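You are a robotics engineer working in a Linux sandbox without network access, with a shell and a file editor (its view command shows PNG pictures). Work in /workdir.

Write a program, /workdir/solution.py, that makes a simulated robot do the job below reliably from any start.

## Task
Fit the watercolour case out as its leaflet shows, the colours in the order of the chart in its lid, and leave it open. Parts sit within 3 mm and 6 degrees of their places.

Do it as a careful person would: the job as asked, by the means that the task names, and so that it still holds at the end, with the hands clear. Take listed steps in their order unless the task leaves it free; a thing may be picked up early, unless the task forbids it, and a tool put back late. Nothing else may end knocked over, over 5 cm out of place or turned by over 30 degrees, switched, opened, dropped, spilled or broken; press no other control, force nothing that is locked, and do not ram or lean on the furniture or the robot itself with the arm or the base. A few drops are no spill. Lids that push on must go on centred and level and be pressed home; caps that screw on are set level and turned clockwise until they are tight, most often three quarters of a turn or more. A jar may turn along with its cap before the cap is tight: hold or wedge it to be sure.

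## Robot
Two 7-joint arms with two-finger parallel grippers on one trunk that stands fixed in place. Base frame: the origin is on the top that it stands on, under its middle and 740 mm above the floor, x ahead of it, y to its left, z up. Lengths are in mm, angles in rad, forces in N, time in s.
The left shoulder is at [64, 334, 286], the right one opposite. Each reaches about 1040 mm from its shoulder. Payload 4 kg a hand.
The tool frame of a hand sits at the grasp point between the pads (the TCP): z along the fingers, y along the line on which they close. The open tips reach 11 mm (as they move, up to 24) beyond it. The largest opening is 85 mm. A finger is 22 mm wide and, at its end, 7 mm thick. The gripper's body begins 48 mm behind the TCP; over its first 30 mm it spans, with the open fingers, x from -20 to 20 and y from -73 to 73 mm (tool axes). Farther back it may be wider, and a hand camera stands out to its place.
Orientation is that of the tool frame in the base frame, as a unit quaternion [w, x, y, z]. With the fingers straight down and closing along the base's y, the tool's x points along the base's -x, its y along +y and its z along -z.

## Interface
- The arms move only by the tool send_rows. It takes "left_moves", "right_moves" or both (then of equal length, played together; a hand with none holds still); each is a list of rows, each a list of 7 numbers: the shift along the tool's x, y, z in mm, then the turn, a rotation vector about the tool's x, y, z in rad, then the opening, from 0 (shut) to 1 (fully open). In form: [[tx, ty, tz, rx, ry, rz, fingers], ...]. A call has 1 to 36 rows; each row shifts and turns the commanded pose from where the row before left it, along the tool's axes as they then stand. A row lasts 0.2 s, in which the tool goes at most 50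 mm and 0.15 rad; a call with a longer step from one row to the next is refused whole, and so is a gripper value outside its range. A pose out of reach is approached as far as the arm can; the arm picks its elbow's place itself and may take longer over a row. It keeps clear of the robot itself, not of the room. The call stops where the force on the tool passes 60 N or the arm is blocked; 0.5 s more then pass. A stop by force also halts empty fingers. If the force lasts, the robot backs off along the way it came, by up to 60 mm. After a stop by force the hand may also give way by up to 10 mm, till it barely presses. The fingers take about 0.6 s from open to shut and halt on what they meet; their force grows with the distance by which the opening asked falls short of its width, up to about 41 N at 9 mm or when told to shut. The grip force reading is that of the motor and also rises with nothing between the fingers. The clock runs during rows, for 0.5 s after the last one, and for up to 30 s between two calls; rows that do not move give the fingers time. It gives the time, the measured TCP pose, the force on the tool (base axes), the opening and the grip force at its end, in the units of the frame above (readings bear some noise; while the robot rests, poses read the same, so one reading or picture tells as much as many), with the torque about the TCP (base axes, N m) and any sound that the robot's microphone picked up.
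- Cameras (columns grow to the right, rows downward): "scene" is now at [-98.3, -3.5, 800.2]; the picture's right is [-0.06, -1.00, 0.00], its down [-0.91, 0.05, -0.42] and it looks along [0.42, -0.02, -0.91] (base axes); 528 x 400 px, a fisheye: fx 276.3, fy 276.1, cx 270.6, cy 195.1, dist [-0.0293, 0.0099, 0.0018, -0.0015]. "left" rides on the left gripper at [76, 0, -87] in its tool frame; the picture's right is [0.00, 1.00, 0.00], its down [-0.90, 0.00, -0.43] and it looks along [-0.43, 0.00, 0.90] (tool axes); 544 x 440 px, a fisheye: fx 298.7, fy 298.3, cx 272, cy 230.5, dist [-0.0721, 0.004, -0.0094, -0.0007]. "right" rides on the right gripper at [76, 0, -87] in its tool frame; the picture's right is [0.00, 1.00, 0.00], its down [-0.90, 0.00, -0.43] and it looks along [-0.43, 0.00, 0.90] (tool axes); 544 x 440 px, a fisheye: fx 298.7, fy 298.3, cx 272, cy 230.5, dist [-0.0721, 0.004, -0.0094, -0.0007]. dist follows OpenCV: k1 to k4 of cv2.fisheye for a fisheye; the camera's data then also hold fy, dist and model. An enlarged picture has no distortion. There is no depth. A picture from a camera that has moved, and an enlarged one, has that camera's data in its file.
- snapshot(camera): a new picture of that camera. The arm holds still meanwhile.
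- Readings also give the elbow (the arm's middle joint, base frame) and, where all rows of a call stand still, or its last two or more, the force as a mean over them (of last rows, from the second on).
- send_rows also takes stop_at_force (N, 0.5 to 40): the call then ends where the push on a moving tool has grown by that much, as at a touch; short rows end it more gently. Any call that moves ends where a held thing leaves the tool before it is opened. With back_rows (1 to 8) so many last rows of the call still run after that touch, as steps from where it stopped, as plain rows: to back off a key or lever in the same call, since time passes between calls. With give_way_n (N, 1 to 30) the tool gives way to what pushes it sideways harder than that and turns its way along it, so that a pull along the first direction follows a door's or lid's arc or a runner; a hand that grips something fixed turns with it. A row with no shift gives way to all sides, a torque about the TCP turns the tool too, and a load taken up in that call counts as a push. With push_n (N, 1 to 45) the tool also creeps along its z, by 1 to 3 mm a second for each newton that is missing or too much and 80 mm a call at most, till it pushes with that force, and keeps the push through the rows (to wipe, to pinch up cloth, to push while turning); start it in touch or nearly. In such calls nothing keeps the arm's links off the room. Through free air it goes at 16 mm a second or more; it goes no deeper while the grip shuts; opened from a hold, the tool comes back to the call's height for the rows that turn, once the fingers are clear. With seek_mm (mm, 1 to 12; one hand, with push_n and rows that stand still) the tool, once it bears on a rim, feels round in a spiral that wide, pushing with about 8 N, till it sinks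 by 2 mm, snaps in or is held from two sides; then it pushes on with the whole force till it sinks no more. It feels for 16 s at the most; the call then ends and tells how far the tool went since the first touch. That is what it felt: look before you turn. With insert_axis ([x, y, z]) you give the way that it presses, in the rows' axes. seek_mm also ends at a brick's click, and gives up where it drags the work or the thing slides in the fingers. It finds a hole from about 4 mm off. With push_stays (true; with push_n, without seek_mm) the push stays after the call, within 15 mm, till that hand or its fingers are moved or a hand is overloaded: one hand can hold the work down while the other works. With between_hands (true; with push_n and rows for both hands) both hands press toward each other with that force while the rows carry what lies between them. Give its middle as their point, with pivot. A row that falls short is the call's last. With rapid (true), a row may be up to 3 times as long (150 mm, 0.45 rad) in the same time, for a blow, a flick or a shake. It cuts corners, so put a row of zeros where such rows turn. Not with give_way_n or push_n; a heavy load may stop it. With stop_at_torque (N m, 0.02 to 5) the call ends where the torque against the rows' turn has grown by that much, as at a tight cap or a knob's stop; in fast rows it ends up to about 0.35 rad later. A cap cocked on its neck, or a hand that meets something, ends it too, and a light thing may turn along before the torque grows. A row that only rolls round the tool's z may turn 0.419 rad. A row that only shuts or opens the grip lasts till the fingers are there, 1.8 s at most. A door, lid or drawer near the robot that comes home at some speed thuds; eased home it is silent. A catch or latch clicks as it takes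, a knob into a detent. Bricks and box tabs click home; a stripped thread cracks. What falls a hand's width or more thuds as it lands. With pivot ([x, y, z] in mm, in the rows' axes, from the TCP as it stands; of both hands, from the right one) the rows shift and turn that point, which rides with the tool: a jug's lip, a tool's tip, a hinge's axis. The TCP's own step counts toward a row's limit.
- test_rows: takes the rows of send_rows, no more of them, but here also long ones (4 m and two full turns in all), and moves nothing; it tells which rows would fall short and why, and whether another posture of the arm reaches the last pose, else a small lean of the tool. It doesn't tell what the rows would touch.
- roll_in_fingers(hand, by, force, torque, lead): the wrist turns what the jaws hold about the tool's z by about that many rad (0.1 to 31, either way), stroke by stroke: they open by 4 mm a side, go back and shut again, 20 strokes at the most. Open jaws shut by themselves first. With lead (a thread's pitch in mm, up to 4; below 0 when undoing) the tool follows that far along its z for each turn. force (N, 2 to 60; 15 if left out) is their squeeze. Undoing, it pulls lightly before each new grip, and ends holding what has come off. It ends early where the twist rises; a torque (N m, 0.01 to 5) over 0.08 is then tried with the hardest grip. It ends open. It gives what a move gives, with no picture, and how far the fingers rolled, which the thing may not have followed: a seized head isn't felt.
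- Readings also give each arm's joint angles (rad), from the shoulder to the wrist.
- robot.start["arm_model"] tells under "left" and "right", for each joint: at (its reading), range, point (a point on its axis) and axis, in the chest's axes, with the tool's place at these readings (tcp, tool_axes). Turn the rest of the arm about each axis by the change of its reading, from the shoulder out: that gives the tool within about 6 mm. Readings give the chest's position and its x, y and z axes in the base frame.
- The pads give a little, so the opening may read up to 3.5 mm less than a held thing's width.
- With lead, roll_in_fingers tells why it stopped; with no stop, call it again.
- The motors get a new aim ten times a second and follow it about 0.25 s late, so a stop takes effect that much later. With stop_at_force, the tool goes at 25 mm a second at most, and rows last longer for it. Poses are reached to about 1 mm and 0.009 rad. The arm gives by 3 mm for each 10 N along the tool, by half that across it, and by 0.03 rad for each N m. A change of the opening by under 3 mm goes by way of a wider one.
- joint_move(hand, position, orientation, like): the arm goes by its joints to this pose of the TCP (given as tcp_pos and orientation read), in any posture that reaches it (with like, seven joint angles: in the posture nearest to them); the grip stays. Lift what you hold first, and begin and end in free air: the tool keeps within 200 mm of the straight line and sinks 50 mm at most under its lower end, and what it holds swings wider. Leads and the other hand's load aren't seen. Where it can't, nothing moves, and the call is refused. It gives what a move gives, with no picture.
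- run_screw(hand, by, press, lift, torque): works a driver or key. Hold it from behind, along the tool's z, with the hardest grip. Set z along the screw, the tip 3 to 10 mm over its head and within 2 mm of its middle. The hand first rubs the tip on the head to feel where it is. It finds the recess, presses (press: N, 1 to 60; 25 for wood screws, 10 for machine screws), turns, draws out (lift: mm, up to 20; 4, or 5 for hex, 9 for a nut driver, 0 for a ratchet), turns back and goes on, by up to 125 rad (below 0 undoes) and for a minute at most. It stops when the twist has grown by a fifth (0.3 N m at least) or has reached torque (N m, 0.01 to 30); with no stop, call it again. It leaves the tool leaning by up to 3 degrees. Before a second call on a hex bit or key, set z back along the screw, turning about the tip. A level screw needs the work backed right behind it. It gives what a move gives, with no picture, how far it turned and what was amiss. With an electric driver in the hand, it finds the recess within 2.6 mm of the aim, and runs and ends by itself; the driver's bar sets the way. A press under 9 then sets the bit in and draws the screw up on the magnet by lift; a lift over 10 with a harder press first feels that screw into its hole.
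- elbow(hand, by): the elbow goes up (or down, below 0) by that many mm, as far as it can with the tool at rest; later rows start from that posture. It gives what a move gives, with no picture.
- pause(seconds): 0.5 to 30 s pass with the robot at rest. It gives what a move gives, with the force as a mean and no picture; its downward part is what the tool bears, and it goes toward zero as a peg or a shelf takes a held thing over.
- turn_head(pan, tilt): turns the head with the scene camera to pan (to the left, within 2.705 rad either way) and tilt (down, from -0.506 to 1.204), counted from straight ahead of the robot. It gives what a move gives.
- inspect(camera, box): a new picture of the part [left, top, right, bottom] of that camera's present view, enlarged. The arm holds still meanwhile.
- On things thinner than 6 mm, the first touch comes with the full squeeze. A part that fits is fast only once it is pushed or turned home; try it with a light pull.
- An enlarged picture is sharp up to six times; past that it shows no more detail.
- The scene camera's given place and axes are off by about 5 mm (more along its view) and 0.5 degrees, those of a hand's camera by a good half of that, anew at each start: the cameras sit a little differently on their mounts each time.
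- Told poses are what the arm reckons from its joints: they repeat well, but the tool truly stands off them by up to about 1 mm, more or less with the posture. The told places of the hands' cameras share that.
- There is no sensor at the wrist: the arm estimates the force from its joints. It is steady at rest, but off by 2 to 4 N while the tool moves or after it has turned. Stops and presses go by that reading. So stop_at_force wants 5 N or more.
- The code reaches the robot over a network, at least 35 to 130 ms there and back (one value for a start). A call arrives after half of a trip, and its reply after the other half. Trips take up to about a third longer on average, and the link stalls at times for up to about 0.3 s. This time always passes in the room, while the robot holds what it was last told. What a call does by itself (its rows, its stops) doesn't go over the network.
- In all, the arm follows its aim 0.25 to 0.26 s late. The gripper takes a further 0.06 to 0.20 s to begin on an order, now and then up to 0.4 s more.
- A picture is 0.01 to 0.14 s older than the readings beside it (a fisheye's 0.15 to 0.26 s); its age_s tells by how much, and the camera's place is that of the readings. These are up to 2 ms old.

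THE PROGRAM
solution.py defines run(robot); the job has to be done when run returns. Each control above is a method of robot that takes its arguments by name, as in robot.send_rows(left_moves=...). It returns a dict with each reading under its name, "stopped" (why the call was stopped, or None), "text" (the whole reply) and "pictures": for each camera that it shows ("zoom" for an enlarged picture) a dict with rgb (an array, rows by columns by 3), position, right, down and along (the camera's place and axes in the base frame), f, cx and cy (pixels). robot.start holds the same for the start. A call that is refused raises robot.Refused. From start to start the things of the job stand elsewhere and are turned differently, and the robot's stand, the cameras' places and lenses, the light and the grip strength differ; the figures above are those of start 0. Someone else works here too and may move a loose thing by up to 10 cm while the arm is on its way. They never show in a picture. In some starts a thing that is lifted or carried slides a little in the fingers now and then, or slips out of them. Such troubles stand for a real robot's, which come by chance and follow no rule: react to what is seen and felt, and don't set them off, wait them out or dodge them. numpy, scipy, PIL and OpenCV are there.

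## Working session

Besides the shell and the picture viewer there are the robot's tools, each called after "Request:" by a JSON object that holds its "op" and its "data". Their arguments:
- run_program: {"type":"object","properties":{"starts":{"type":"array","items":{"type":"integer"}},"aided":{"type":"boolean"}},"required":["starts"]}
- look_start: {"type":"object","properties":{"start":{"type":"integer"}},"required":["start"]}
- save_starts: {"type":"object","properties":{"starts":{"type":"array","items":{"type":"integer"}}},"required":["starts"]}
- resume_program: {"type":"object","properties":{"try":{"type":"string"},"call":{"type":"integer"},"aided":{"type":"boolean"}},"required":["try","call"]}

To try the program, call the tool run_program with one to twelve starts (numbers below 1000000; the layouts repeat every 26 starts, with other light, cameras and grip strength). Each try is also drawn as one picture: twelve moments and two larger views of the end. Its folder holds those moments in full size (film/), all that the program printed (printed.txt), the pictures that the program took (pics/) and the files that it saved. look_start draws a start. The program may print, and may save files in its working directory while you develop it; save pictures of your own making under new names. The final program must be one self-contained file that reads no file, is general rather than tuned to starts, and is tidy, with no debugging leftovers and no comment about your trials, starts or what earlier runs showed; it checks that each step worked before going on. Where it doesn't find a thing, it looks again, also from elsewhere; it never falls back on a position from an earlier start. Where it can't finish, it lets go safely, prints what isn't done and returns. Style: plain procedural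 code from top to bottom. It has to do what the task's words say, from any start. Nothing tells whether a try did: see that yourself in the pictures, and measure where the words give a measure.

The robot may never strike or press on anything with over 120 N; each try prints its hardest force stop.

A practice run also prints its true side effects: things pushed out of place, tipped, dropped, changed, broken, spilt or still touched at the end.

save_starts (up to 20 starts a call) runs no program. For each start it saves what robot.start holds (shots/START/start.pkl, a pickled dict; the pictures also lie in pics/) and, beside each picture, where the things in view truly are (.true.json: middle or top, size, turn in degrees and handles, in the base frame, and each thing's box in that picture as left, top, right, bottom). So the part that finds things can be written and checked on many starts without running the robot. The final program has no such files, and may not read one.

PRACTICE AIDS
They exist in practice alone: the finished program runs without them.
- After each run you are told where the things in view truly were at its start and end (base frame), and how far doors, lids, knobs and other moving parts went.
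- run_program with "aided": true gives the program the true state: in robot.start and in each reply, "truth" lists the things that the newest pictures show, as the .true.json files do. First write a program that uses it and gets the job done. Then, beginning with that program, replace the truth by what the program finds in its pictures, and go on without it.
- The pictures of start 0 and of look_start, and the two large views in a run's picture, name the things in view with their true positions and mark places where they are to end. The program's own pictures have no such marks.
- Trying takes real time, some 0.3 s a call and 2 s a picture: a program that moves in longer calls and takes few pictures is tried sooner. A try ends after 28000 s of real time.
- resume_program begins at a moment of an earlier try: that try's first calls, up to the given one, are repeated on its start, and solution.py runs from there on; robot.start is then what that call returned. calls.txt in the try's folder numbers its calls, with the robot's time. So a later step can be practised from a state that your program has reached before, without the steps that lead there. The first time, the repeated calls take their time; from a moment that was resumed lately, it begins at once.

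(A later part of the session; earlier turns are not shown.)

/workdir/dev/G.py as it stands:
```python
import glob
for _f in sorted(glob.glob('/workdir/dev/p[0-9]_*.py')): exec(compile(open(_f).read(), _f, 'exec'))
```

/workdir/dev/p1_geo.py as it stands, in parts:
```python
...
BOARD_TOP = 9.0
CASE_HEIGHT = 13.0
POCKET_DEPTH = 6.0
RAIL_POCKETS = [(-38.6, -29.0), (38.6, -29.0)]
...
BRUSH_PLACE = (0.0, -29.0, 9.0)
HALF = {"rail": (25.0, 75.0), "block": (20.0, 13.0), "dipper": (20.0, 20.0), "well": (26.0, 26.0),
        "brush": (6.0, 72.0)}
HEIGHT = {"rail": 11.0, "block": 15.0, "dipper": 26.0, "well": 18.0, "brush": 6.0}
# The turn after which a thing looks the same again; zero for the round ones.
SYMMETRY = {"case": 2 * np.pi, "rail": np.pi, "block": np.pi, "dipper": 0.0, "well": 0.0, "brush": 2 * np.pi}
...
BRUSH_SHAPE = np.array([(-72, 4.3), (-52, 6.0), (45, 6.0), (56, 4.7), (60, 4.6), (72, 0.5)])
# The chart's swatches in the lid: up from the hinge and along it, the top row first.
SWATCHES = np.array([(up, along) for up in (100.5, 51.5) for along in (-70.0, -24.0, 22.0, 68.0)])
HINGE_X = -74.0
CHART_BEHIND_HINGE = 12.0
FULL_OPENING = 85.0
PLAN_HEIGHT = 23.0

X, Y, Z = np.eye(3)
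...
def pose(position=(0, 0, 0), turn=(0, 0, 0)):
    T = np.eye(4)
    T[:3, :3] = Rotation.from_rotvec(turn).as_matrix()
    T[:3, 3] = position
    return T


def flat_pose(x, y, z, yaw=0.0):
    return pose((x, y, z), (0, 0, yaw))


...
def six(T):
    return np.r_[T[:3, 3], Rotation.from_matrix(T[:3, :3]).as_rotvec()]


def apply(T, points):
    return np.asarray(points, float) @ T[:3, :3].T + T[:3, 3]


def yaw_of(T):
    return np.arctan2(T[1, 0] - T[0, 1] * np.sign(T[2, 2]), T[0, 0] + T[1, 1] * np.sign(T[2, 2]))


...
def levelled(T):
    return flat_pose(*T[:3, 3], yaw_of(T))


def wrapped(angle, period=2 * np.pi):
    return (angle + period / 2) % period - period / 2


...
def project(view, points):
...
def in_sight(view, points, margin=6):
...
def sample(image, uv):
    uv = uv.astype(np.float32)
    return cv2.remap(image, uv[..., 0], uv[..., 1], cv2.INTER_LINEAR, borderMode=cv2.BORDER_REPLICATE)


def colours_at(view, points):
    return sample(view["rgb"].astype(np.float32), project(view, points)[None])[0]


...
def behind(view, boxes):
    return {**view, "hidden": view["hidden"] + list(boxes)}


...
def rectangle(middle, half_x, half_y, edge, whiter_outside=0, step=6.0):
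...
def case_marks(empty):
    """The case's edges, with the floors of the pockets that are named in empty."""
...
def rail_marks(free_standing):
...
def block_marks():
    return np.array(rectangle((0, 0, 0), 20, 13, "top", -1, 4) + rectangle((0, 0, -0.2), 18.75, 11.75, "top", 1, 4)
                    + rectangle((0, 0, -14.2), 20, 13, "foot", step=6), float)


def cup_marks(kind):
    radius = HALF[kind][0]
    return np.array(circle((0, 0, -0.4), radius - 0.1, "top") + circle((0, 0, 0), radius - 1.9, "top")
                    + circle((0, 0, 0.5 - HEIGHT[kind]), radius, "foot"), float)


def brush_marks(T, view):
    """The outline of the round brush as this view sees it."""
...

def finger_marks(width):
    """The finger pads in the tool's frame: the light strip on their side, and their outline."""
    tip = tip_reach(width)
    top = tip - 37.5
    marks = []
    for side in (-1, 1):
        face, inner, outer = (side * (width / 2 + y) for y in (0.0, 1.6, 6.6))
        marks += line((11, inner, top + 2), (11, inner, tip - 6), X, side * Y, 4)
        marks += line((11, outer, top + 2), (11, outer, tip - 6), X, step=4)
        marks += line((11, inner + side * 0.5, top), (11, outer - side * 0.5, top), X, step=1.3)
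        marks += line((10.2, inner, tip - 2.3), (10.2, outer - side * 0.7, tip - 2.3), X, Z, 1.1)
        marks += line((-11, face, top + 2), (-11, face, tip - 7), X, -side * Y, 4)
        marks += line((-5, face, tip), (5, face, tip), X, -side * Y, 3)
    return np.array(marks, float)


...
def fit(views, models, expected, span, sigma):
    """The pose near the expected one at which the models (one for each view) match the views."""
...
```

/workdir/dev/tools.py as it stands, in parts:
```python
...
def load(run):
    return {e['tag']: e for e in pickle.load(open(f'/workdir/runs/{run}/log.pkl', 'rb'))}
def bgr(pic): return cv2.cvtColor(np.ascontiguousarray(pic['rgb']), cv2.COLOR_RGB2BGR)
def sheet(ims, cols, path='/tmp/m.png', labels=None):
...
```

```bash
cd /workdir/dev && cat > p2_find.py <<'E'


# ---------------------------------------------------------------- finding things from above
def marks_of(kind, T, view):
    """The edges of a thing that stands free."""
    if kind == "case":
        return case_marks([0, 1, "dipper", "well"])
    if kind == "rail":
        return rail_marks(True)
    if kind == "block":
        return block_marks()
    return brush_marks(T, view) if kind == "brush" else cup_marks(kind)


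def looks_like(kind, colours, spread, usual):
    """Whether these colours, in a picture of this usual brightness, can be the middle of the kind."""
    red, green, blue = np.moveaxis(colours, -1, 0) + 3
    brightness = colours.mean(-1) / usual
    saturation = np.ptp(colours, axis=-1) / (colours.max(-1) + 3)
    return {"case": brightness > 0,
            "rail": (saturation < 0.3) & (brightness < 1.05),
            "block": (saturation > 0.24) & (spread < 0.045),
            "dipper": (blue < 0.45 * red) & (blue < 0.62 * green) & (green > 0.45 * red) & (green < red),
            "well": (saturation < 0.25) & (brightness > 0.95),
            "brush": (green < 0.78 * red) & (blue > 0.88 * green) & (blue < red)}[kind]


def plan_of(view):
    """The view as a plan in cells of 2 mm: colours, and how plain an edge faces each of twelve ways."""
    eye, axis = view["pose"][:3, 3], view["pose"][:3, 2]
    steps = np.arange(-260.0, 260.0)
    grid = eye + axis * (PLAN_HEIGHT - eye[2]) / axis[2] + steps[:, None, None] * X + steps[None, :, None] * Y
    colours = sample(view["rgb"].astype(np.float32), project(view, grid.reshape(-1, 3)).reshape(520, 520, 2))
    seen = in_sight(view, grid[::2, ::2].reshape(-1, 3)).reshape(260, 260)
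    gx, gy = (gaussian_filter(np.sqrt(colours + 8), (1.1, 1.1, 0), order) for order in ((1, 0, 0), (0, 1, 0)))
    xx, xy, yy = (gx * gx).mean(2), (gx * gy).mean(2), (gy * gy).mean(2)
    across = [np.sqrt(np.abs(xx * np.cos(a) ** 2 + xy * np.sin(2 * a) + yy * np.sin(a) ** 2))
              for a in np.arange(12) * np.pi / 12]
    plain = [np.maximum(across[i] - across[i - 6], 0) for i in range(12)]
    edges = np.array([maximum_filter(p / (p + 0.2), 3)[::2, ::2] * seen for p in plain], np.float32)
    colours = gaussian_filter(colours, (1.5, 1.5, 0))[::2, ::2]
    mean = cv2.blur(colours, (7, 7))
    spread = np.sqrt(np.abs(cv2.blur(colours ** 2, (7, 7)) - mean ** 2).sum(2)) / (np.linalg.norm(mean, axis=2) + 30)
    return SimpleNamespace(edges=edges, colours=cv2.blur(colours, (3, 3)), spread=spread, seen=seen, eye=eye,
                           usual=np.median(colours[seen].mean(1)), corner=grid[0, 0, :2])


def outline_matches(plan, kind):
    """The places at which the kind's outline lies on the plan's edges, around a colour that suits it."""
    marks = marks_of(kind, np.eye(4), {"pose": pose((0, 0, 1000))})
    marks = marks[marks[:, 3, 2] > 0.5]
    marks = marks[::max(1, len(marks) // 70)]
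    height = PLAN_HEIGHT if kind == "brush" else BOARD_TOP + HEIGHT[kind]
    scale = (plan.eye[2] - PLAN_HEIGHT) / (plan.eye[2] - height)
    lever = np.linalg.norm(marks[:, 0], axis=1).max()
    pad, size = int(lever * scale / 2) + 2, len(plan.seen)
    edges = np.pad(plan.edges, ((0, 0), (pad, pad), (pad, pad)))
    best, best_yaw = np.zeros((2, size, size), np.float32)
    for yaw in np.arange(0, max(SYMMETRY[kind], 1e-3), 2.5 / lever):
        offsets = np.rint(apply(flat_pose(0, 0, 0, yaw), marks[:, 0])[:, :2] * scale / 2).astype(int) + pad
        facing = np.rint((np.arctan2(marks[:, 1, 1], marks[:, 1, 0]) + yaw) * 12 / np.pi + 6).astype(int) % 12
        score = sum(edges[k, i:i + size, j:j + size] for (i, j), k in zip(offsets, facing)) / len(marks)
        best_yaw[score > best] = yaw
        best = np.maximum(best, score)
    best *= plan.seen & looks_like(kind, plan.colours, plan.spread, plan.usual)
    return [SimpleNamespace(kind=kind, score=best[i, j], colour=plan.colours[i, j], pose=flat_pose(
        *(plan.eye[:2] + (plan.corner + [2 * i, 2 * j] - plan.eye[:2]) / scale), height, best_yaw[i, j]))
        for i, j in np.argwhere((best == maximum_filter(best, 11)) & (best > 0.45))]


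def gap_to(kind, T, points):
    """How far these points are from the thing, seen from above; below zero inside it."""
    local = np.abs(apply(np.linalg.inv(levelled(T)), np.atleast_2d(points))[:, :2])
    if not SYMMETRY[kind]:
        return np.linalg.norm(local, axis=1) - HALF[kind][0]
    beyond = local - HALF[kind]
    return np.linalg.norm(np.maximum(beyond, 0), axis=1) + np.minimum(beyond.max(1), 0)


def things_in(views):
    """The parts that these views from above show, the surest first."""
    matches = [m for plan in map(plan_of, views) for kind in PART_KINDS for m in outline_matches(plan, kind)]
    things = []
    for match in sorted(matches, key=lambda m: -m.score):
        rivals = [t for t in things if t.kind == match.kind or {t.kind, match.kind} <= {"block", "dipper", "well"}]
        body = apply(match.pose, np.linspace(-1, 1, 9)[:, None] * Y * HALF[match.kind][1] * 0.6)
        if all(gap_to(t.kind, t.pose, body).min() > 0 for t in rivals):
            things.append(match)
    return things


# ---------------------------------------------------------------- the chart
def lid_pose(case, angle):
    """The lid's frame: x up along the open lid, z out of the chart."""
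    return case @ pose((HINGE_X, 0, 0), (0, -angle, 0)) @ pose(turn=(np.pi, 0, 0)) @ pose(turn=(0, 0, 0))


def lid_box(case):
    return lid_pose(case, LID_ANGLE) @ pose((74, 0, -9)), np.array([77.0, 117.0, 12.0])


def read_chart(view, case):
    """The eight swatches' colours, in the order of the pans; None unless all show plainly."""
    patch = [(u, v, 0) for u in np.linspace(-10, 10, 5) for v in np.linspace(-14, 14, 5)]
    points = np.array([(up, -along, -CHART_BEHIND_HINGE) for up, along in SWATCHES])[:, None] + patch
    best = None
    for angle in LID_ANGLE + np.linspace(-0.3, 0.3, 31):
        places = apply(lid_pose(case, angle), points.reshape(-1, 3))
        if not in_sight(view, places).all():
            continue
        samples = colours_at(view, places).reshape(8, -1, 3)
        colours = np.median(samples, axis=1)
        spread = np.linalg.norm(samples - colours[:, None], axis=2).mean(1) / np.linalg.norm(colours, axis=1)
        saturation = np.ptp(colours, axis=1) / colours.max(1)
        if spread.max() < 0.15 and saturation.min() > 0.2 and (best is None or spread.mean() < best[0]):
            best = spread.mean(), colours, angle, spread.max(), saturation.min()
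    return best


def colour_gaps(these, those):
    """How unlike each of these colours is each of those. Shade and sheen count for little."""
    def tone(colours):
        red, green, blue = np.atleast_2d(colours).T
        chroma = (red - (green + blue) / 2) + 1j * (green - blue) * np.sqrt(3) / 2
        return np.angle(chroma), np.log(np.abs(chroma) + 1)
    (hue_a, depth_a), (hue_b, depth_b) = tone(these), tone(those)
    return np.hypot(wrapped(hue_a[:, None] - hue_b) / 0.2, (depth_a[:, None] - depth_b) / 0.4)
E
cat > /tmp/ed.py <<'E'
p='/workdir/dev/p1_geo.py'; s=open(p).read()
s=s.replace('''HALF = {"rail": (25.0, 75.0), "block": (20.0, 13.0), "dipper": (20.0, 20.0), "well": (26.0, 26.0),
        "brush": (6.0, 72.0)}
HEIGHT = {"rail": 11.0,''','''PART_KINDS = ("rail", "block", "dipper", "well", "brush")
HALF = {"case": (74.0, 114.0), "rail": (25.0, 75.0), "block": (20.0, 13.0), "dipper": (20.0, 20.0),
        "well": (26.0, 26.0), "brush": (6.0, 72.0)}
HEIGHT = {"case": 13.0, "rail": 11.0,''')
s=s.replace("CASE_HEIGHT = 13.0\n","").replace("HINGE_X = -74.0\n","HINGE_X = -74.0\nLID_ANGLE = np.radians(105)\n")
open(p,'w').write(s)
E
python3 /tmp/ed.py
cat > t_find.py <<'E'
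import sys,time; sys.path.insert(0,'/workdir/dev')
from tools import *
import G
for s in sys.argv[1:]:
    L=pickle.load(open(f'/workdir/runs/011_start{s}/log.pkl','rb'))
    V=[L[f'top{i}'] for i in range(3)]
    t=time.time()
    M=[(m,v) for v in V for m in G.outline_matches(G.plan_of(v),'case')]
    M.sort(key=lambda m:-m[0].score)
    print(s,[(round(float(m.score),2),m.pose[:2,3].round(),round(np.degrees(G.yaw_of(m.pose)))) for m,v in M[:4]])
    m,v=M[0]
    case,share=G.fit([v],[G.marks_of('case',0,0)],m.pose,(4,4,2,0,0,.04),(3,3,2,.005,.005,.1))
    print(G.six(case),share)
    ch=G.read_chart(L['chart'],case); print(ch[0],ch[2:])
    th=G.things_in([G.behind(v,[G.lid_box(case)]) for v in V])
    for k in G.PART_KINDS:
        print(k,' '.join(f"{t.score:.2f}({t.pose[0,3]:.0f},{t.pose[1,3]:.0f})" for t in th if t.kind==k))
    B=[t for t in th if t.kind=='block'][:8]
    C=G.colour_gaps(ch[1],[b.colour for b in B]); r,c=G.linear_sum_assignment(C)
    print(C[:,c].round(1).diagonal(), (C[:,c]+np.eye(8)*99).min(1).round(1),[tuple(B[i].pose[:2,3].round().astype(int).tolist()) for i in c], round(time.time()-t,1))
E
python3 t_find.py 4 5 10 24
```

```text
4 [(0.71, array([ 318., -279.]), 0), (0.58, array([ 317., -278.]), 0), (0.52, array([ 318., -338.]), -180), (0.52, array([ 317., -350.]), 179)]
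[ 317.492 -279.768   21.506    0.006   -0.004   -0.   ] 0.8766943361509524
0.046268407 (np.float64(1.712595714594046), np.float32(0.06934978), np.float32(0.33729902))
rail 0.75(466,-375) 0.75(466,-185) 0.46(221,-57) 0.46(314,-92) 0.46(219,-503)
block 0.84(392,-449) 0.84(392,-110) 0.84(313,-110) 0.84(313,-529) 0.83(313,-30) 0.82(313,-449) 0.80(391,-530) 0.79(393,-30) 0.61(274,117) 0.60(318,-259) 0.60(318,-297) 0.59(320,-375) 0.55(283,-198) 0.52(316,-329) 0.49(363,-204) 0.49(352,-248) 0.48(350,-365) 0.48(288,-255) 0.48(377,-375) 0.47(340,-198) 0.47(274,-363) 0.47(314,-560) 0.46(383,-184) 0.46(481,-660) 0.46(218,-564)
dipper 0.80(232,-30)
well 0.80(233,-110) 0.55(466,-433) 0.54(463,-244) 0.53(352,-668) 0.50(466,-130) 0.49(421,-666)
brush 0.75(236,-497)
[0.4 0.5 0.5 0.4 0.5 0.4 0.1 1.1] [2.3 2.4 2.8 3.2 2.9 2.7 8.2 3.4] [(393, -30), (313, -449), (313, -110), (391, -530), (313, -529), (392, -110), (392, -449), (313, -30)] 4.2
5 [(0.63, array([ 317., -331.]), 0), (0.56, array([ 316., -331.]), 0), (0.53, array([ 316., -398.]), 179), (0.49, array([ 317., -389.]), -180)]
[ 317.391 -330.478   21.463   -0.      -0.011    0.001] 0.8088408807566727
0.039878406 (np.float64(1.6525957145940462), np.float32(0.062114682), np.float32(0.3044543))
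rail 0.72(465,-425) 0.71(467,-234) 0.45(443,-10)
block 0.80(393,-159) 0.80(313,-582) 0.80(313,-161) 0.80(391,-500) 0.79(313,-79) 0.77(393,-580) 0.76(313,-500) 0.75(393,-79) 0.55(317,-346) 0.55(319,-424) 0.54(317,-309) 0.53(217,-47) 0.52(393,-608) 0.52(281,-253) 0.51(273,68) 0.50(389,-53) 0.50(500,-283) 0.50(500,-606) 0.49(500,-370) 0.49(500,-478) 0.49(351,-301) 0.49(231,-197) 0.48(500,-183) 0.48(363,-253) 0.48(313,-606) 0.48(500,-211) 0.48(500,-245) 0.48(475,-336) 0.48(311,-53) 0.48(501,-405) 0.47(501,-449) 0.47(287,-303) 0.46(387,-193) 0.45(315,-373) 0.45(313,-235) 0.45(349,-415) 0.45(274,-421)
dipper 0.76(234,-79)
well 0.76(233,-161) 0.52(466,-409) 0.52(464,-480) 0.50(462,-291)
brush 0.70(237,-546)
[0.9 0.7 0.6 0.8 0.7 0.9 0.8 0.7] [1.8 2.  2.3 1.9 4.4 3.2 8.3 3.3] [(393, -79), (313, -500), (313, -161), (393, -580), (313, -582), (393, -159), (391, -500), (313, -79)] 4.1
10 [(0.71, array([ 317., -329.]), 0), (0.62, array([ 317., -332.]), 0), (0.57, array([ 317., -398.]), 179), (0.53, array([ 317., -388.]), -180)]
[ 316.305 -329.62    21.348    0.002   -0.       0.002] 0.9005185422173627
0.04086408 (np.float64(2.132595714594046), np.float32(0.059924144), np.float32(0.33266333))
rail 0.78(464,-235) 0.78(463,-426) 0.47(218,-106) 0.47(313,-140)
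block 0.85(311,-80) 0.84(311,-580) 0.84(311,-158) 0.84(391,-499) 0.84(391,-160) 0.82(311,-499) 0.81(463,-287) 0.81(391,-580) 0.79(390,-80) 0.76(463,-478) 0.72(463,-445) 0.72(462,-178) 0.62(317,-309) 0.59(317,-343) 0.57(319,-425) 0.55(273,69) 0.52(283,-255) 0.51(351,-303) 0.51(273,-303) 0.50(362,-252) 0.49(315,-375) 0.48(349,-411) 0.48(311,-234) 0.47(382,-234) 0.47(274,-417) 0.47(218,-606) 0.46(339,-248)
dipper 0.82(232,-80)
well 0.82(231,-159) 0.56(464,-409) 0.52(460,-256)
brush 0.79(235,-544) 0.47(196,100)
[7.9 0.6 0.1 0.3 0.3 0.4 6.5 0.8] [2.5 2.9 2.8 2.9 3.  3.1 0.3 3.4] [(391, -499), (311, -499), (311, -158), (391, -580), (311, -580), (391, -160), (463, -287), (311, -80)] 4.1
24 [(0.67, array([ 316., -329.]), 0), (0.61, array([ 318., -332.]), 0), (0.54, array([ 318., -398.]), 179), (0.51, array([ 316., -387.]), -180)]
[ 315.796 -329.74    21.032    0.003   -0.003    0.001] 0.8319423539303854
0.0364329 (np.float64(2.0925957145940464), np.float32(0.05225819), np.float32(0.3806651))
rail 0.77(464,-426) 0.74(465,-235) 0.46(313,-142)
block 0.84(310,-580) 0.83(310,-80) 0.83(390,-160) 0.83(312,-162) 0.83(390,-499) 0.81(310,-502) 0.80(390,-580) 0.78(390,-80) 0.58(318,-425) 0.57(217,-46) 0.57(316,-347) 0.56(316,-309) 0.55(390,-608) 0.54(282,-253) 0.53(314,-606) 0.52(273,67) 0.51(229,-198) 0.51(500,-606) 0.50(362,-253) 0.50(309,-54) 0.50(350,-301) 0.49(498,-281) 0.49(498,-245) 0.49(286,-303) 0.48(309,-192) 0.47(498,-469) 0.47(386,-192) 0.47(370,-413) 0.47(498,-441) 0.47(384,-232) 0.47(348,-411) 0.47(219,-604) 0.46(314,-379) 0.46(311,-236) 0.46(234,-122) 0.46(272,-417) 0.46(500,-211) 0.46(254,-604) 0.45(320,-468)
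dipper 0.80(232,-80)
well 0.79(231,-159) 0.55(463,-411) 0.54(465,-480) 0.51(461,-291)
brush 0.75(234,-544)
[0.2 0.2 0.3 0.6 0.5 0.1 0.7 0.8] [2.2 1.9 2.1 1.9 3.7 3.4 7.4 2.5] [(390, -80), (310, -502), (312, -162), (390, -580), (310, -580), (390, -160), (390, -499), (310, -80)] 4.1
```

```bash
cd /workdir/dev && cat > /tmp/a.py <<'E'
import sys,time; sys.path.insert(0,'/workdir/dev')
from tools import *
import G
ims=[]
for s,yc in ((4,-280),(10,-330)):
    L=pickle.load(open(f'/workdir/runs/011_start{s}/log.pkl','rb'))
    v=L['chart']
    case,share=G.fit([v],[G.marks_of('case',0,0)],G.flat_pose(316,yc,22),(4,4,2,0,0,.04),(3,3,2,.005,.005,.1))
    print(G.six(case),share)
    lid=case@G.pose((-74,0,0),(0,-G.LID_ANGLE,0))
    ups=np.arange(150,0,-0.25); al=np.arange(-115,115,.25)
    P=np.stack(np.broadcast_arrays(ups[:,None],al[None,:],12.),-1)
    im=G.sample(bgr(v),G.project(v,G.apply(lid,P.reshape(-1,3))).reshape(len(ups),len(al),2))
    ims.append(im)
    sat=(np.ptp(im.astype(float),axis=2)/(im.max(2)+1.))
    w=im.min(2).astype(float)
    for row in (100,52):
        r=np.argmin(abs(ups-row)); p=G.gaussian_filter1d(w[r-20:r+20].mean(0),3,order=1)
        from scipy.signal import find_peaks
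        print(al[find_peaks(abs(p),height=1.5)[0]])
    for col in (-24,22):
        r=np.argmin(abs(al-col)); p=G.gaussian_filter1d(w[:,r-20:r+20].mean(1),3,order=1)
        print(ups[find_peaks(abs(p),height=1.5)[0]])
    print('paper', im[int((150-24)*4)-4:int((150-24)*4)+4,200:700].reshape(-1,3).mean(0)[::-1])
sheet(ims,2)
E
python3 /tmp/a.py
```

```text
[ 317.863 -279.872   20.978    0.002   -0.007    0.   ] 0.8621152686974592
[-111.25 -107.25  -98.75  -90.5   -49.75  -44.75   -4.      1.     41.75   47.     87.5    96.75  105.5   113.75]
[-111.25  -98.5   -90.5   -50.    -44.75   -4.25    1.     41.5    47.     87.     96.75  105.5   113.5 ]
[147.25 142.75 137.   131.75 122.75 115.5   82.25  78.75  74.75  66.75  33.5   29.25  25.    17.5 ]
[146.   142.75 136.75 131.5  123.5  115.25  82.25  78.25  74.    66.75  33.5   29.5   25.75  17.5 ]
paper [197.137 206.801 214.825]
[ 316.476 -328.861   21.046    0.001   -0.003    0.002] 0.8798612442020088
[-113.   -106.25  -97.75  -89.75  -48.5   -44.25   -3.25    1.75   42.75   47.75   88.5    97.75  106.25  112.75]
[-113.25 -106.75  -97.75  -89.5   -48.5   -44.25   -3.25    1.75   42.75   47.75   88.25   98.    106.25  112.5 ]
[143.25 137.25 132.   123.25 115.75  82.75  79.    74.75  66.5   34.    29.75  25.    18.  ]
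[146.75 142.25 137.   132.25 123.5  115.25  82.75  78.    74.25  66.5   34.    30.    26.    18.  ]
paper [168.866 183.336 183.24 ]
```

View /tmp/m.png

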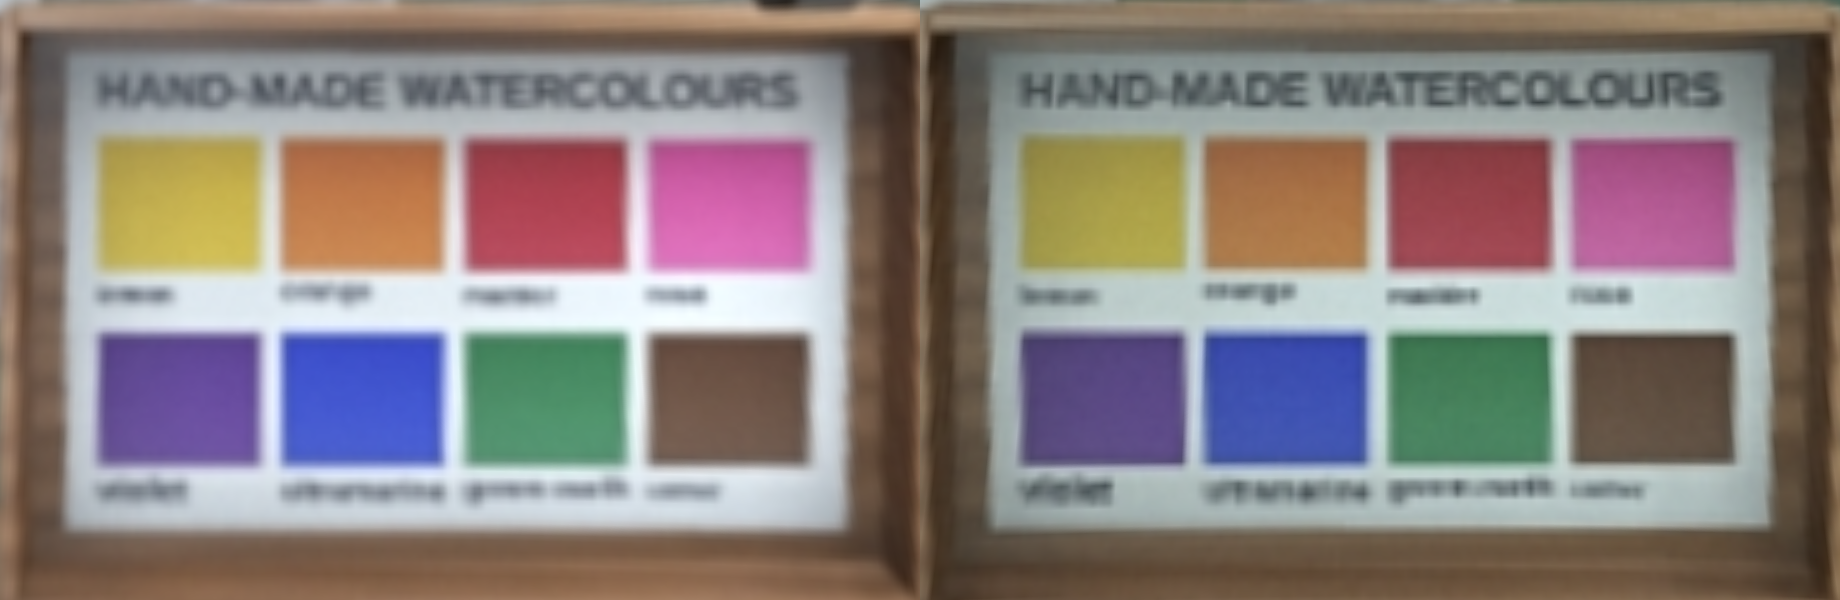

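```bash
cd /workdir && python3 - <<'E'
import json,glob
for s in (0,4):
    f=glob.glob(f'shots/{s}/pics/*scene.true.json')[0]
    d=json.load(open(f))
    items=d if isinstance(d,list) else d.get('things',d)
    for t in items:
        n=t.get('name')
        if any(k in n for k in ('basket','board','leaflet','case','rest','brush')): print(s,{k:v for k,v in t.items() if k!='box'})
import pickle
st=pickle.load(open('shots/0/start.pkl','rb'))
print([j['range'] for j in st['arm_model']['right']['joints']] if 'joints' in st['arm_model']['right'] else st['arm_model']['right'].keys())
print(st.keys())
E
```

```text
0 {'name': 'travel brush', 'centre': [236.0, -545.0, 23.0], 'size': [144.0, 12.0, 12.0], 'yaw': 90.0, 'tilt': 5, 'foot_top_z': [17.0, 29.0]}
0 {'name': 'basket', 'centre': [371.0, -778.0, 35.0], 'size': [280.0, 220.0, 70.0], 'yaw': 0.0, 'tilt': 0, 'foot_top_z': [0.0, 70.0]}
0 {'name': 'paint box board', 'centre': [351.0, -330.0, 13.0], 'size': [620.0, 330.0, 25.0], 'yaw': 90.0, 'tilt': 0, 'foot_top_z': [0.0, 25.0]}
4 {'name': 'travel brush', 'centre': [236.0, -495.0, 23.0], 'size': [144.0, 12.0, 12.0], 'yaw': 90.0, 'tilt': 5, 'foot_top_z': [17.0, 29.0]}
4 {'name': 'watercolour case lid', 'centre': [204.0, -280.0, 89.0], 'handles': [[192.0, -280.0, 157.0]], 'moves': 'turns', 'axis': [0.0, -1.0, 0.0], 'pivot': [242.0, -280.0, 22.0], 'now': 105.0, 'shut_open': [0.0, 105.0]}
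4 {'name': 'watercolour case', 'centre': [316.0, -280.0, 22.0], 'size': [228.0, 148.0, 25.0], 'yaw': 90.0, 'tilt': 0, 'foot_top_z': [9.0, 34.0]}
dict_keys(['at', 'range', 'point', 'axis', 'slides', 'tcp', 'tool_axes'])
dict_keys(['stopped', 'text', 'clock', 'left_tcp_pos', 'left_orientation', 'left_force', 'left_torque', 'left_width', 'left_finger_force', 'left_joint angles', 'left_elbow', 'right_tcp_pos', 'right_orientation', 'right_force', 'right_torque', 'right_width', 'right_finger_force', 'right_joint angles', 'right_elbow', 'chest position', 'chest axes', 'head pan, tilt', 'pictures', 'arm_model'])
```

```bash
cd /workdir/dev && python3 - <<'E'
import pickle
st=pickle.load(open('/workdir/shots/0/start.pkl','rb'))
print(st['arm_model']['right']['range'])
p='/workdir/dev/p1_geo.py'; s=open(p).read()
s=s.replace('''# The chart's swatches in the lid: up from the hinge and along it, the top row first.
SWATCHES = np.array([(up, along) for up in (100.5, 51.5) for along in (-70.0, -24.0, 22.0, 68.0)])
''','''# The chart's frame has x up the lid from the hinge and z out of the paper. Its top row is first.
SWATCHES = np.array([(x, y, 0) for x in (99.0, 50.3) for y in (69.5, 23.8, -22.0, -67.7)])
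''')
s=s.replace('FULL_OPENING = 85.0\n','FULL_OPENING = 85.0\nSHOULDER = np.array([60.0, -330.0, 286.0])\n')
s=s.replace('''def finger_marks(width):''','''def chart_marks():
    return np.array([m for middle in SWATCHES for m in rectangle(middle, 16.5, 20.4, "top", 1, 8)], float)


def finger_marks(width):''')
open(p,'w').write(s)

p='/workdir/dev/p2_find.py'; s=open(p).read()
a=s.index('def lid_pose'); b=s.index('def colour_gaps')
s=s[:a]+'''def chart_pose(case):
    return case @ pose((HINGE_X, 0, 0), (0, -LID_ANGLE, 0)) @ pose((0, 0, CHART_BEHIND_HINGE), (np.pi, 0, 0))


def lid_box(case):
    return chart_pose(case) @ pose((74, 0, 3)), np.array([76.0, 115.0, 10.0])


def read_chart(view, case):
    """The colours of the eight swatches and of the paper; None unless the chart shows plainly."""
    chart, share = fit([view], [chart_marks()], chart_pose(case), (6, 6, 0, 0, 0.12, 0), (3, 3, 3, 0.01, 0.1, 0.01))
    if share < 0.6 or not in_sight(view, apply(chart, SWATCHES)).all():
        return None
    patch = np.array([(x, y, 0) for x in np.linspace(-10, 10, 5) for y in np.linspace(-14, 14, 5)])
    swatches = [np.median(colours_at(view, apply(chart, middle + patch)), axis=0) for middle in SWATCHES]
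    paper = np.median(colours_at(view, apply(chart, [(x, y, 0) for x in (23, 76) for y in (-84, -78, 53)])), axis=0)
    return np.array(swatches), paper


'''+s[b:]
s=s.replace('''    colours = sample(view["rgb"].astype(np.float32), project(view, grid.reshape(-1, 3)).reshape(520, 520, 2))
''','''    colours = sample(view["rgb"].astype(np.float32), project(view, grid.reshape(-1, 3)).reshape(520, 520, 2))
    colours *= np.float32(balance)
''').replace('def plan_of(view):','def plan_of(view, balance=1.0):')
s=s.replace('''def things_in(views):
    """The parts that these views from above show, the surest first."""
    matches = [m for plan in map(plan_of, views) for kind in PART_KINDS for m in outline_matches(plan, kind)]
''','''def case_in(views):
    """The case's pose in these views from above, or None."""
    matches = [(m.score, i, m.pose) for i, view in enumerate(views) for m in outline_matches(plan_of(view), "case")]
    if not matches:
        return None
    _, index, rough = max(matches, key=lambda m: m[0])
    case, share = fit([views[index]], [case_marks([])], rough, (4, 4, 2, 0, 0, 0.04), (3, 3, 1, 0.002, 0.002, 0.1))
    return levelled(case) if share > 0.55 else None


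def things_in(views, balance):
    """The parts that these views from above show, the surest first."""
    plans = [plan_of(view, balance) for view in views]
    matches = [m for plan in plans for kind in PART_KINDS for m in outline_matches(plan, kind) if m.score > 0.56]
''')
open(p,'w').write(s)
E
cat > t_find.py <<'E'
import sys,time; sys.path.insert(0,'/workdir/dev')
from tools import *
import G
for s in sys.argv[1:]:
    L=pickle.load(open(f'/workdir/runs/011_start{s}/log.pkl','rb'))
    V=[L[f'top{i}'] for i in range(3)]
    t=time.time()
    case=G.case_in(V)
    sw,paper=G.read_chart(L['chart'],case); bal=paper.mean()/paper
    print(s,G.six(case),paper,bal)
    th=G.things_in([G.behind(v,[G.lid_box(case)]) for v in V],bal)
    for k in G.PART_KINDS:
        print(k,' '.join(f"{t.score:.2f}({t.pose[0,3]:.0f},{t.pose[1,3]:.0f})" for t in th if t.kind==k))
    B=[t for t in th if t.kind=='block']
    C=G.colour_gaps(sw*bal,[b.colour for b in B]); r,c=G.linear_sum_assignment(C+10*(0.85-np.array([b.score for b in B])))
    print(C[:,c].round(1).diagonal(), (C[:,c]+np.eye(8)*99).min(1).round(1),[tuple(B[i].pose[:2,3].round().astype(int).tolist()) for i in c], round(time.time()-t,1))
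E
python3 t_find.py 4 5 10 24
```

```text
[[-3.05433, 3.05433], [-2.19911, 2.19911], [-3.05433, 3.05433], [0.03491, 2.53073], [-3.05433, 3.05433], [-2.04204, 2.04204], [-3.05433, 3.05433]]
4 [ 317.496 -279.671   21.659    0.       0.       0.001] [212.667 222.92  230.051] [1.043 0.995 0.964]
rail 0.75(466,-375) 0.75(466,-185)
block 0.84(392,-449) 0.84(392,-110) 0.84(313,-110) 0.84(313,-529) 0.83(313,-30) 0.81(313,-449) 0.80(391,-530) 0.79(393,-30) 0.61(274,117) 0.60(318,-259) 0.60(318,-297) 0.59(320,-375)
dipper 0.80(232,-30)
well 0.80(233,-110)
brush 0.75(236,-497)
[0.4 0.4 0.5 0.1 0.4 0.4 0.2 1. ] [2.2 2.2 2.5 2.6 3.3 3.  8.2 3. ] [(393, -30), (313, -449), (313, -110), (391, -530), (313, -529), (392, -110), (392, -449), (313, -30)] 4.1
5 [ 317.362 -330.477   21.523    0.       0.       0.   ] [153.756 145.262 141.861] [0.956 1.012 1.036]
rail 0.72(465,-425) 0.71(467,-234)
block 0.80(393,-159) 0.80(313,-161) 0.80(313,-582) 0.80(391,-500) 0.79(313,-79) 0.77(393,-580) 0.76(313,-500) 0.75(393,-79)
dipper 0.76(234,-79)
well 0.76(233,-161)
brush 0.70(237,-546)
[0.9 0.8 0.7 0.8 0.3 0.8 0.7 0.8] [2.  2.3 2.5 2.3 3.7 3.  8.3 3.5] [(393, -79), (313, -500), (313, -161), (393, -580), (313, -582), (393, -159), (391, -500), (313, -79)] 4.1
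10 [ 316.299 -329.568   21.384    0.       0.       0.003] [181.924 198.002 196.438] [1.056 0.97  0.978]
rail 0.78(464,-235) 0.78(463,-426)
block 0.85(311,-80) 0.84(311,-580) 0.84(311,-158) 0.84(391,-499) 0.84(391,-160) 0.81(311,-499) 0.80(391,-580) 0.79(390,-80) 0.62(317,-309) 0.59(317,-345) 0.57(319,-425)
dipper 0.82(232,-80)
well 0.82(231,-159) 0.57(464,-445)
brush 0.79(235,-544)
[0.4 0.5 0.1 0.2 0.1 0.4 0.4 0.5] [2.1 2.1 2.5 2.5 3.3 3.2 8.2 3.1] [(390, -80), (311, -499), (311, -158), (391, -580), (311, -580), (391, -160), (391, -499), (311, -80)] 4.0
24 [ 315.781 -329.679   21.046    0.       0.       0.001] [229.79  225.055 214.454] [0.971 0.991 1.04 ]
rail 0.77(464,-426) 0.74(465,-235)
block 0.84(310,-580) 0.83(310,-80) 0.83(390,-160) 0.83(312,-162) 0.83(390,-499) 0.81(312,-500) 0.80(392,-580) 0.78(390,-80) 0.58(318,-425) 0.57(316,-347) 0.56(316,-309)
dipper 0.80(232,-80)
well 0.79(231,-159)
brush 0.76(234,-544)
[0.1 0.2 0.2 0.5 0.2 0.1 0.5 0.8] [2.2 2.  2.2 2.3 3.3 3.1 8.  2.7] [(390, -80), (312, -500), (312, -162), (392, -580), (310, -580), (390, -160), (390, -499), (310, -80)] 4.0
```

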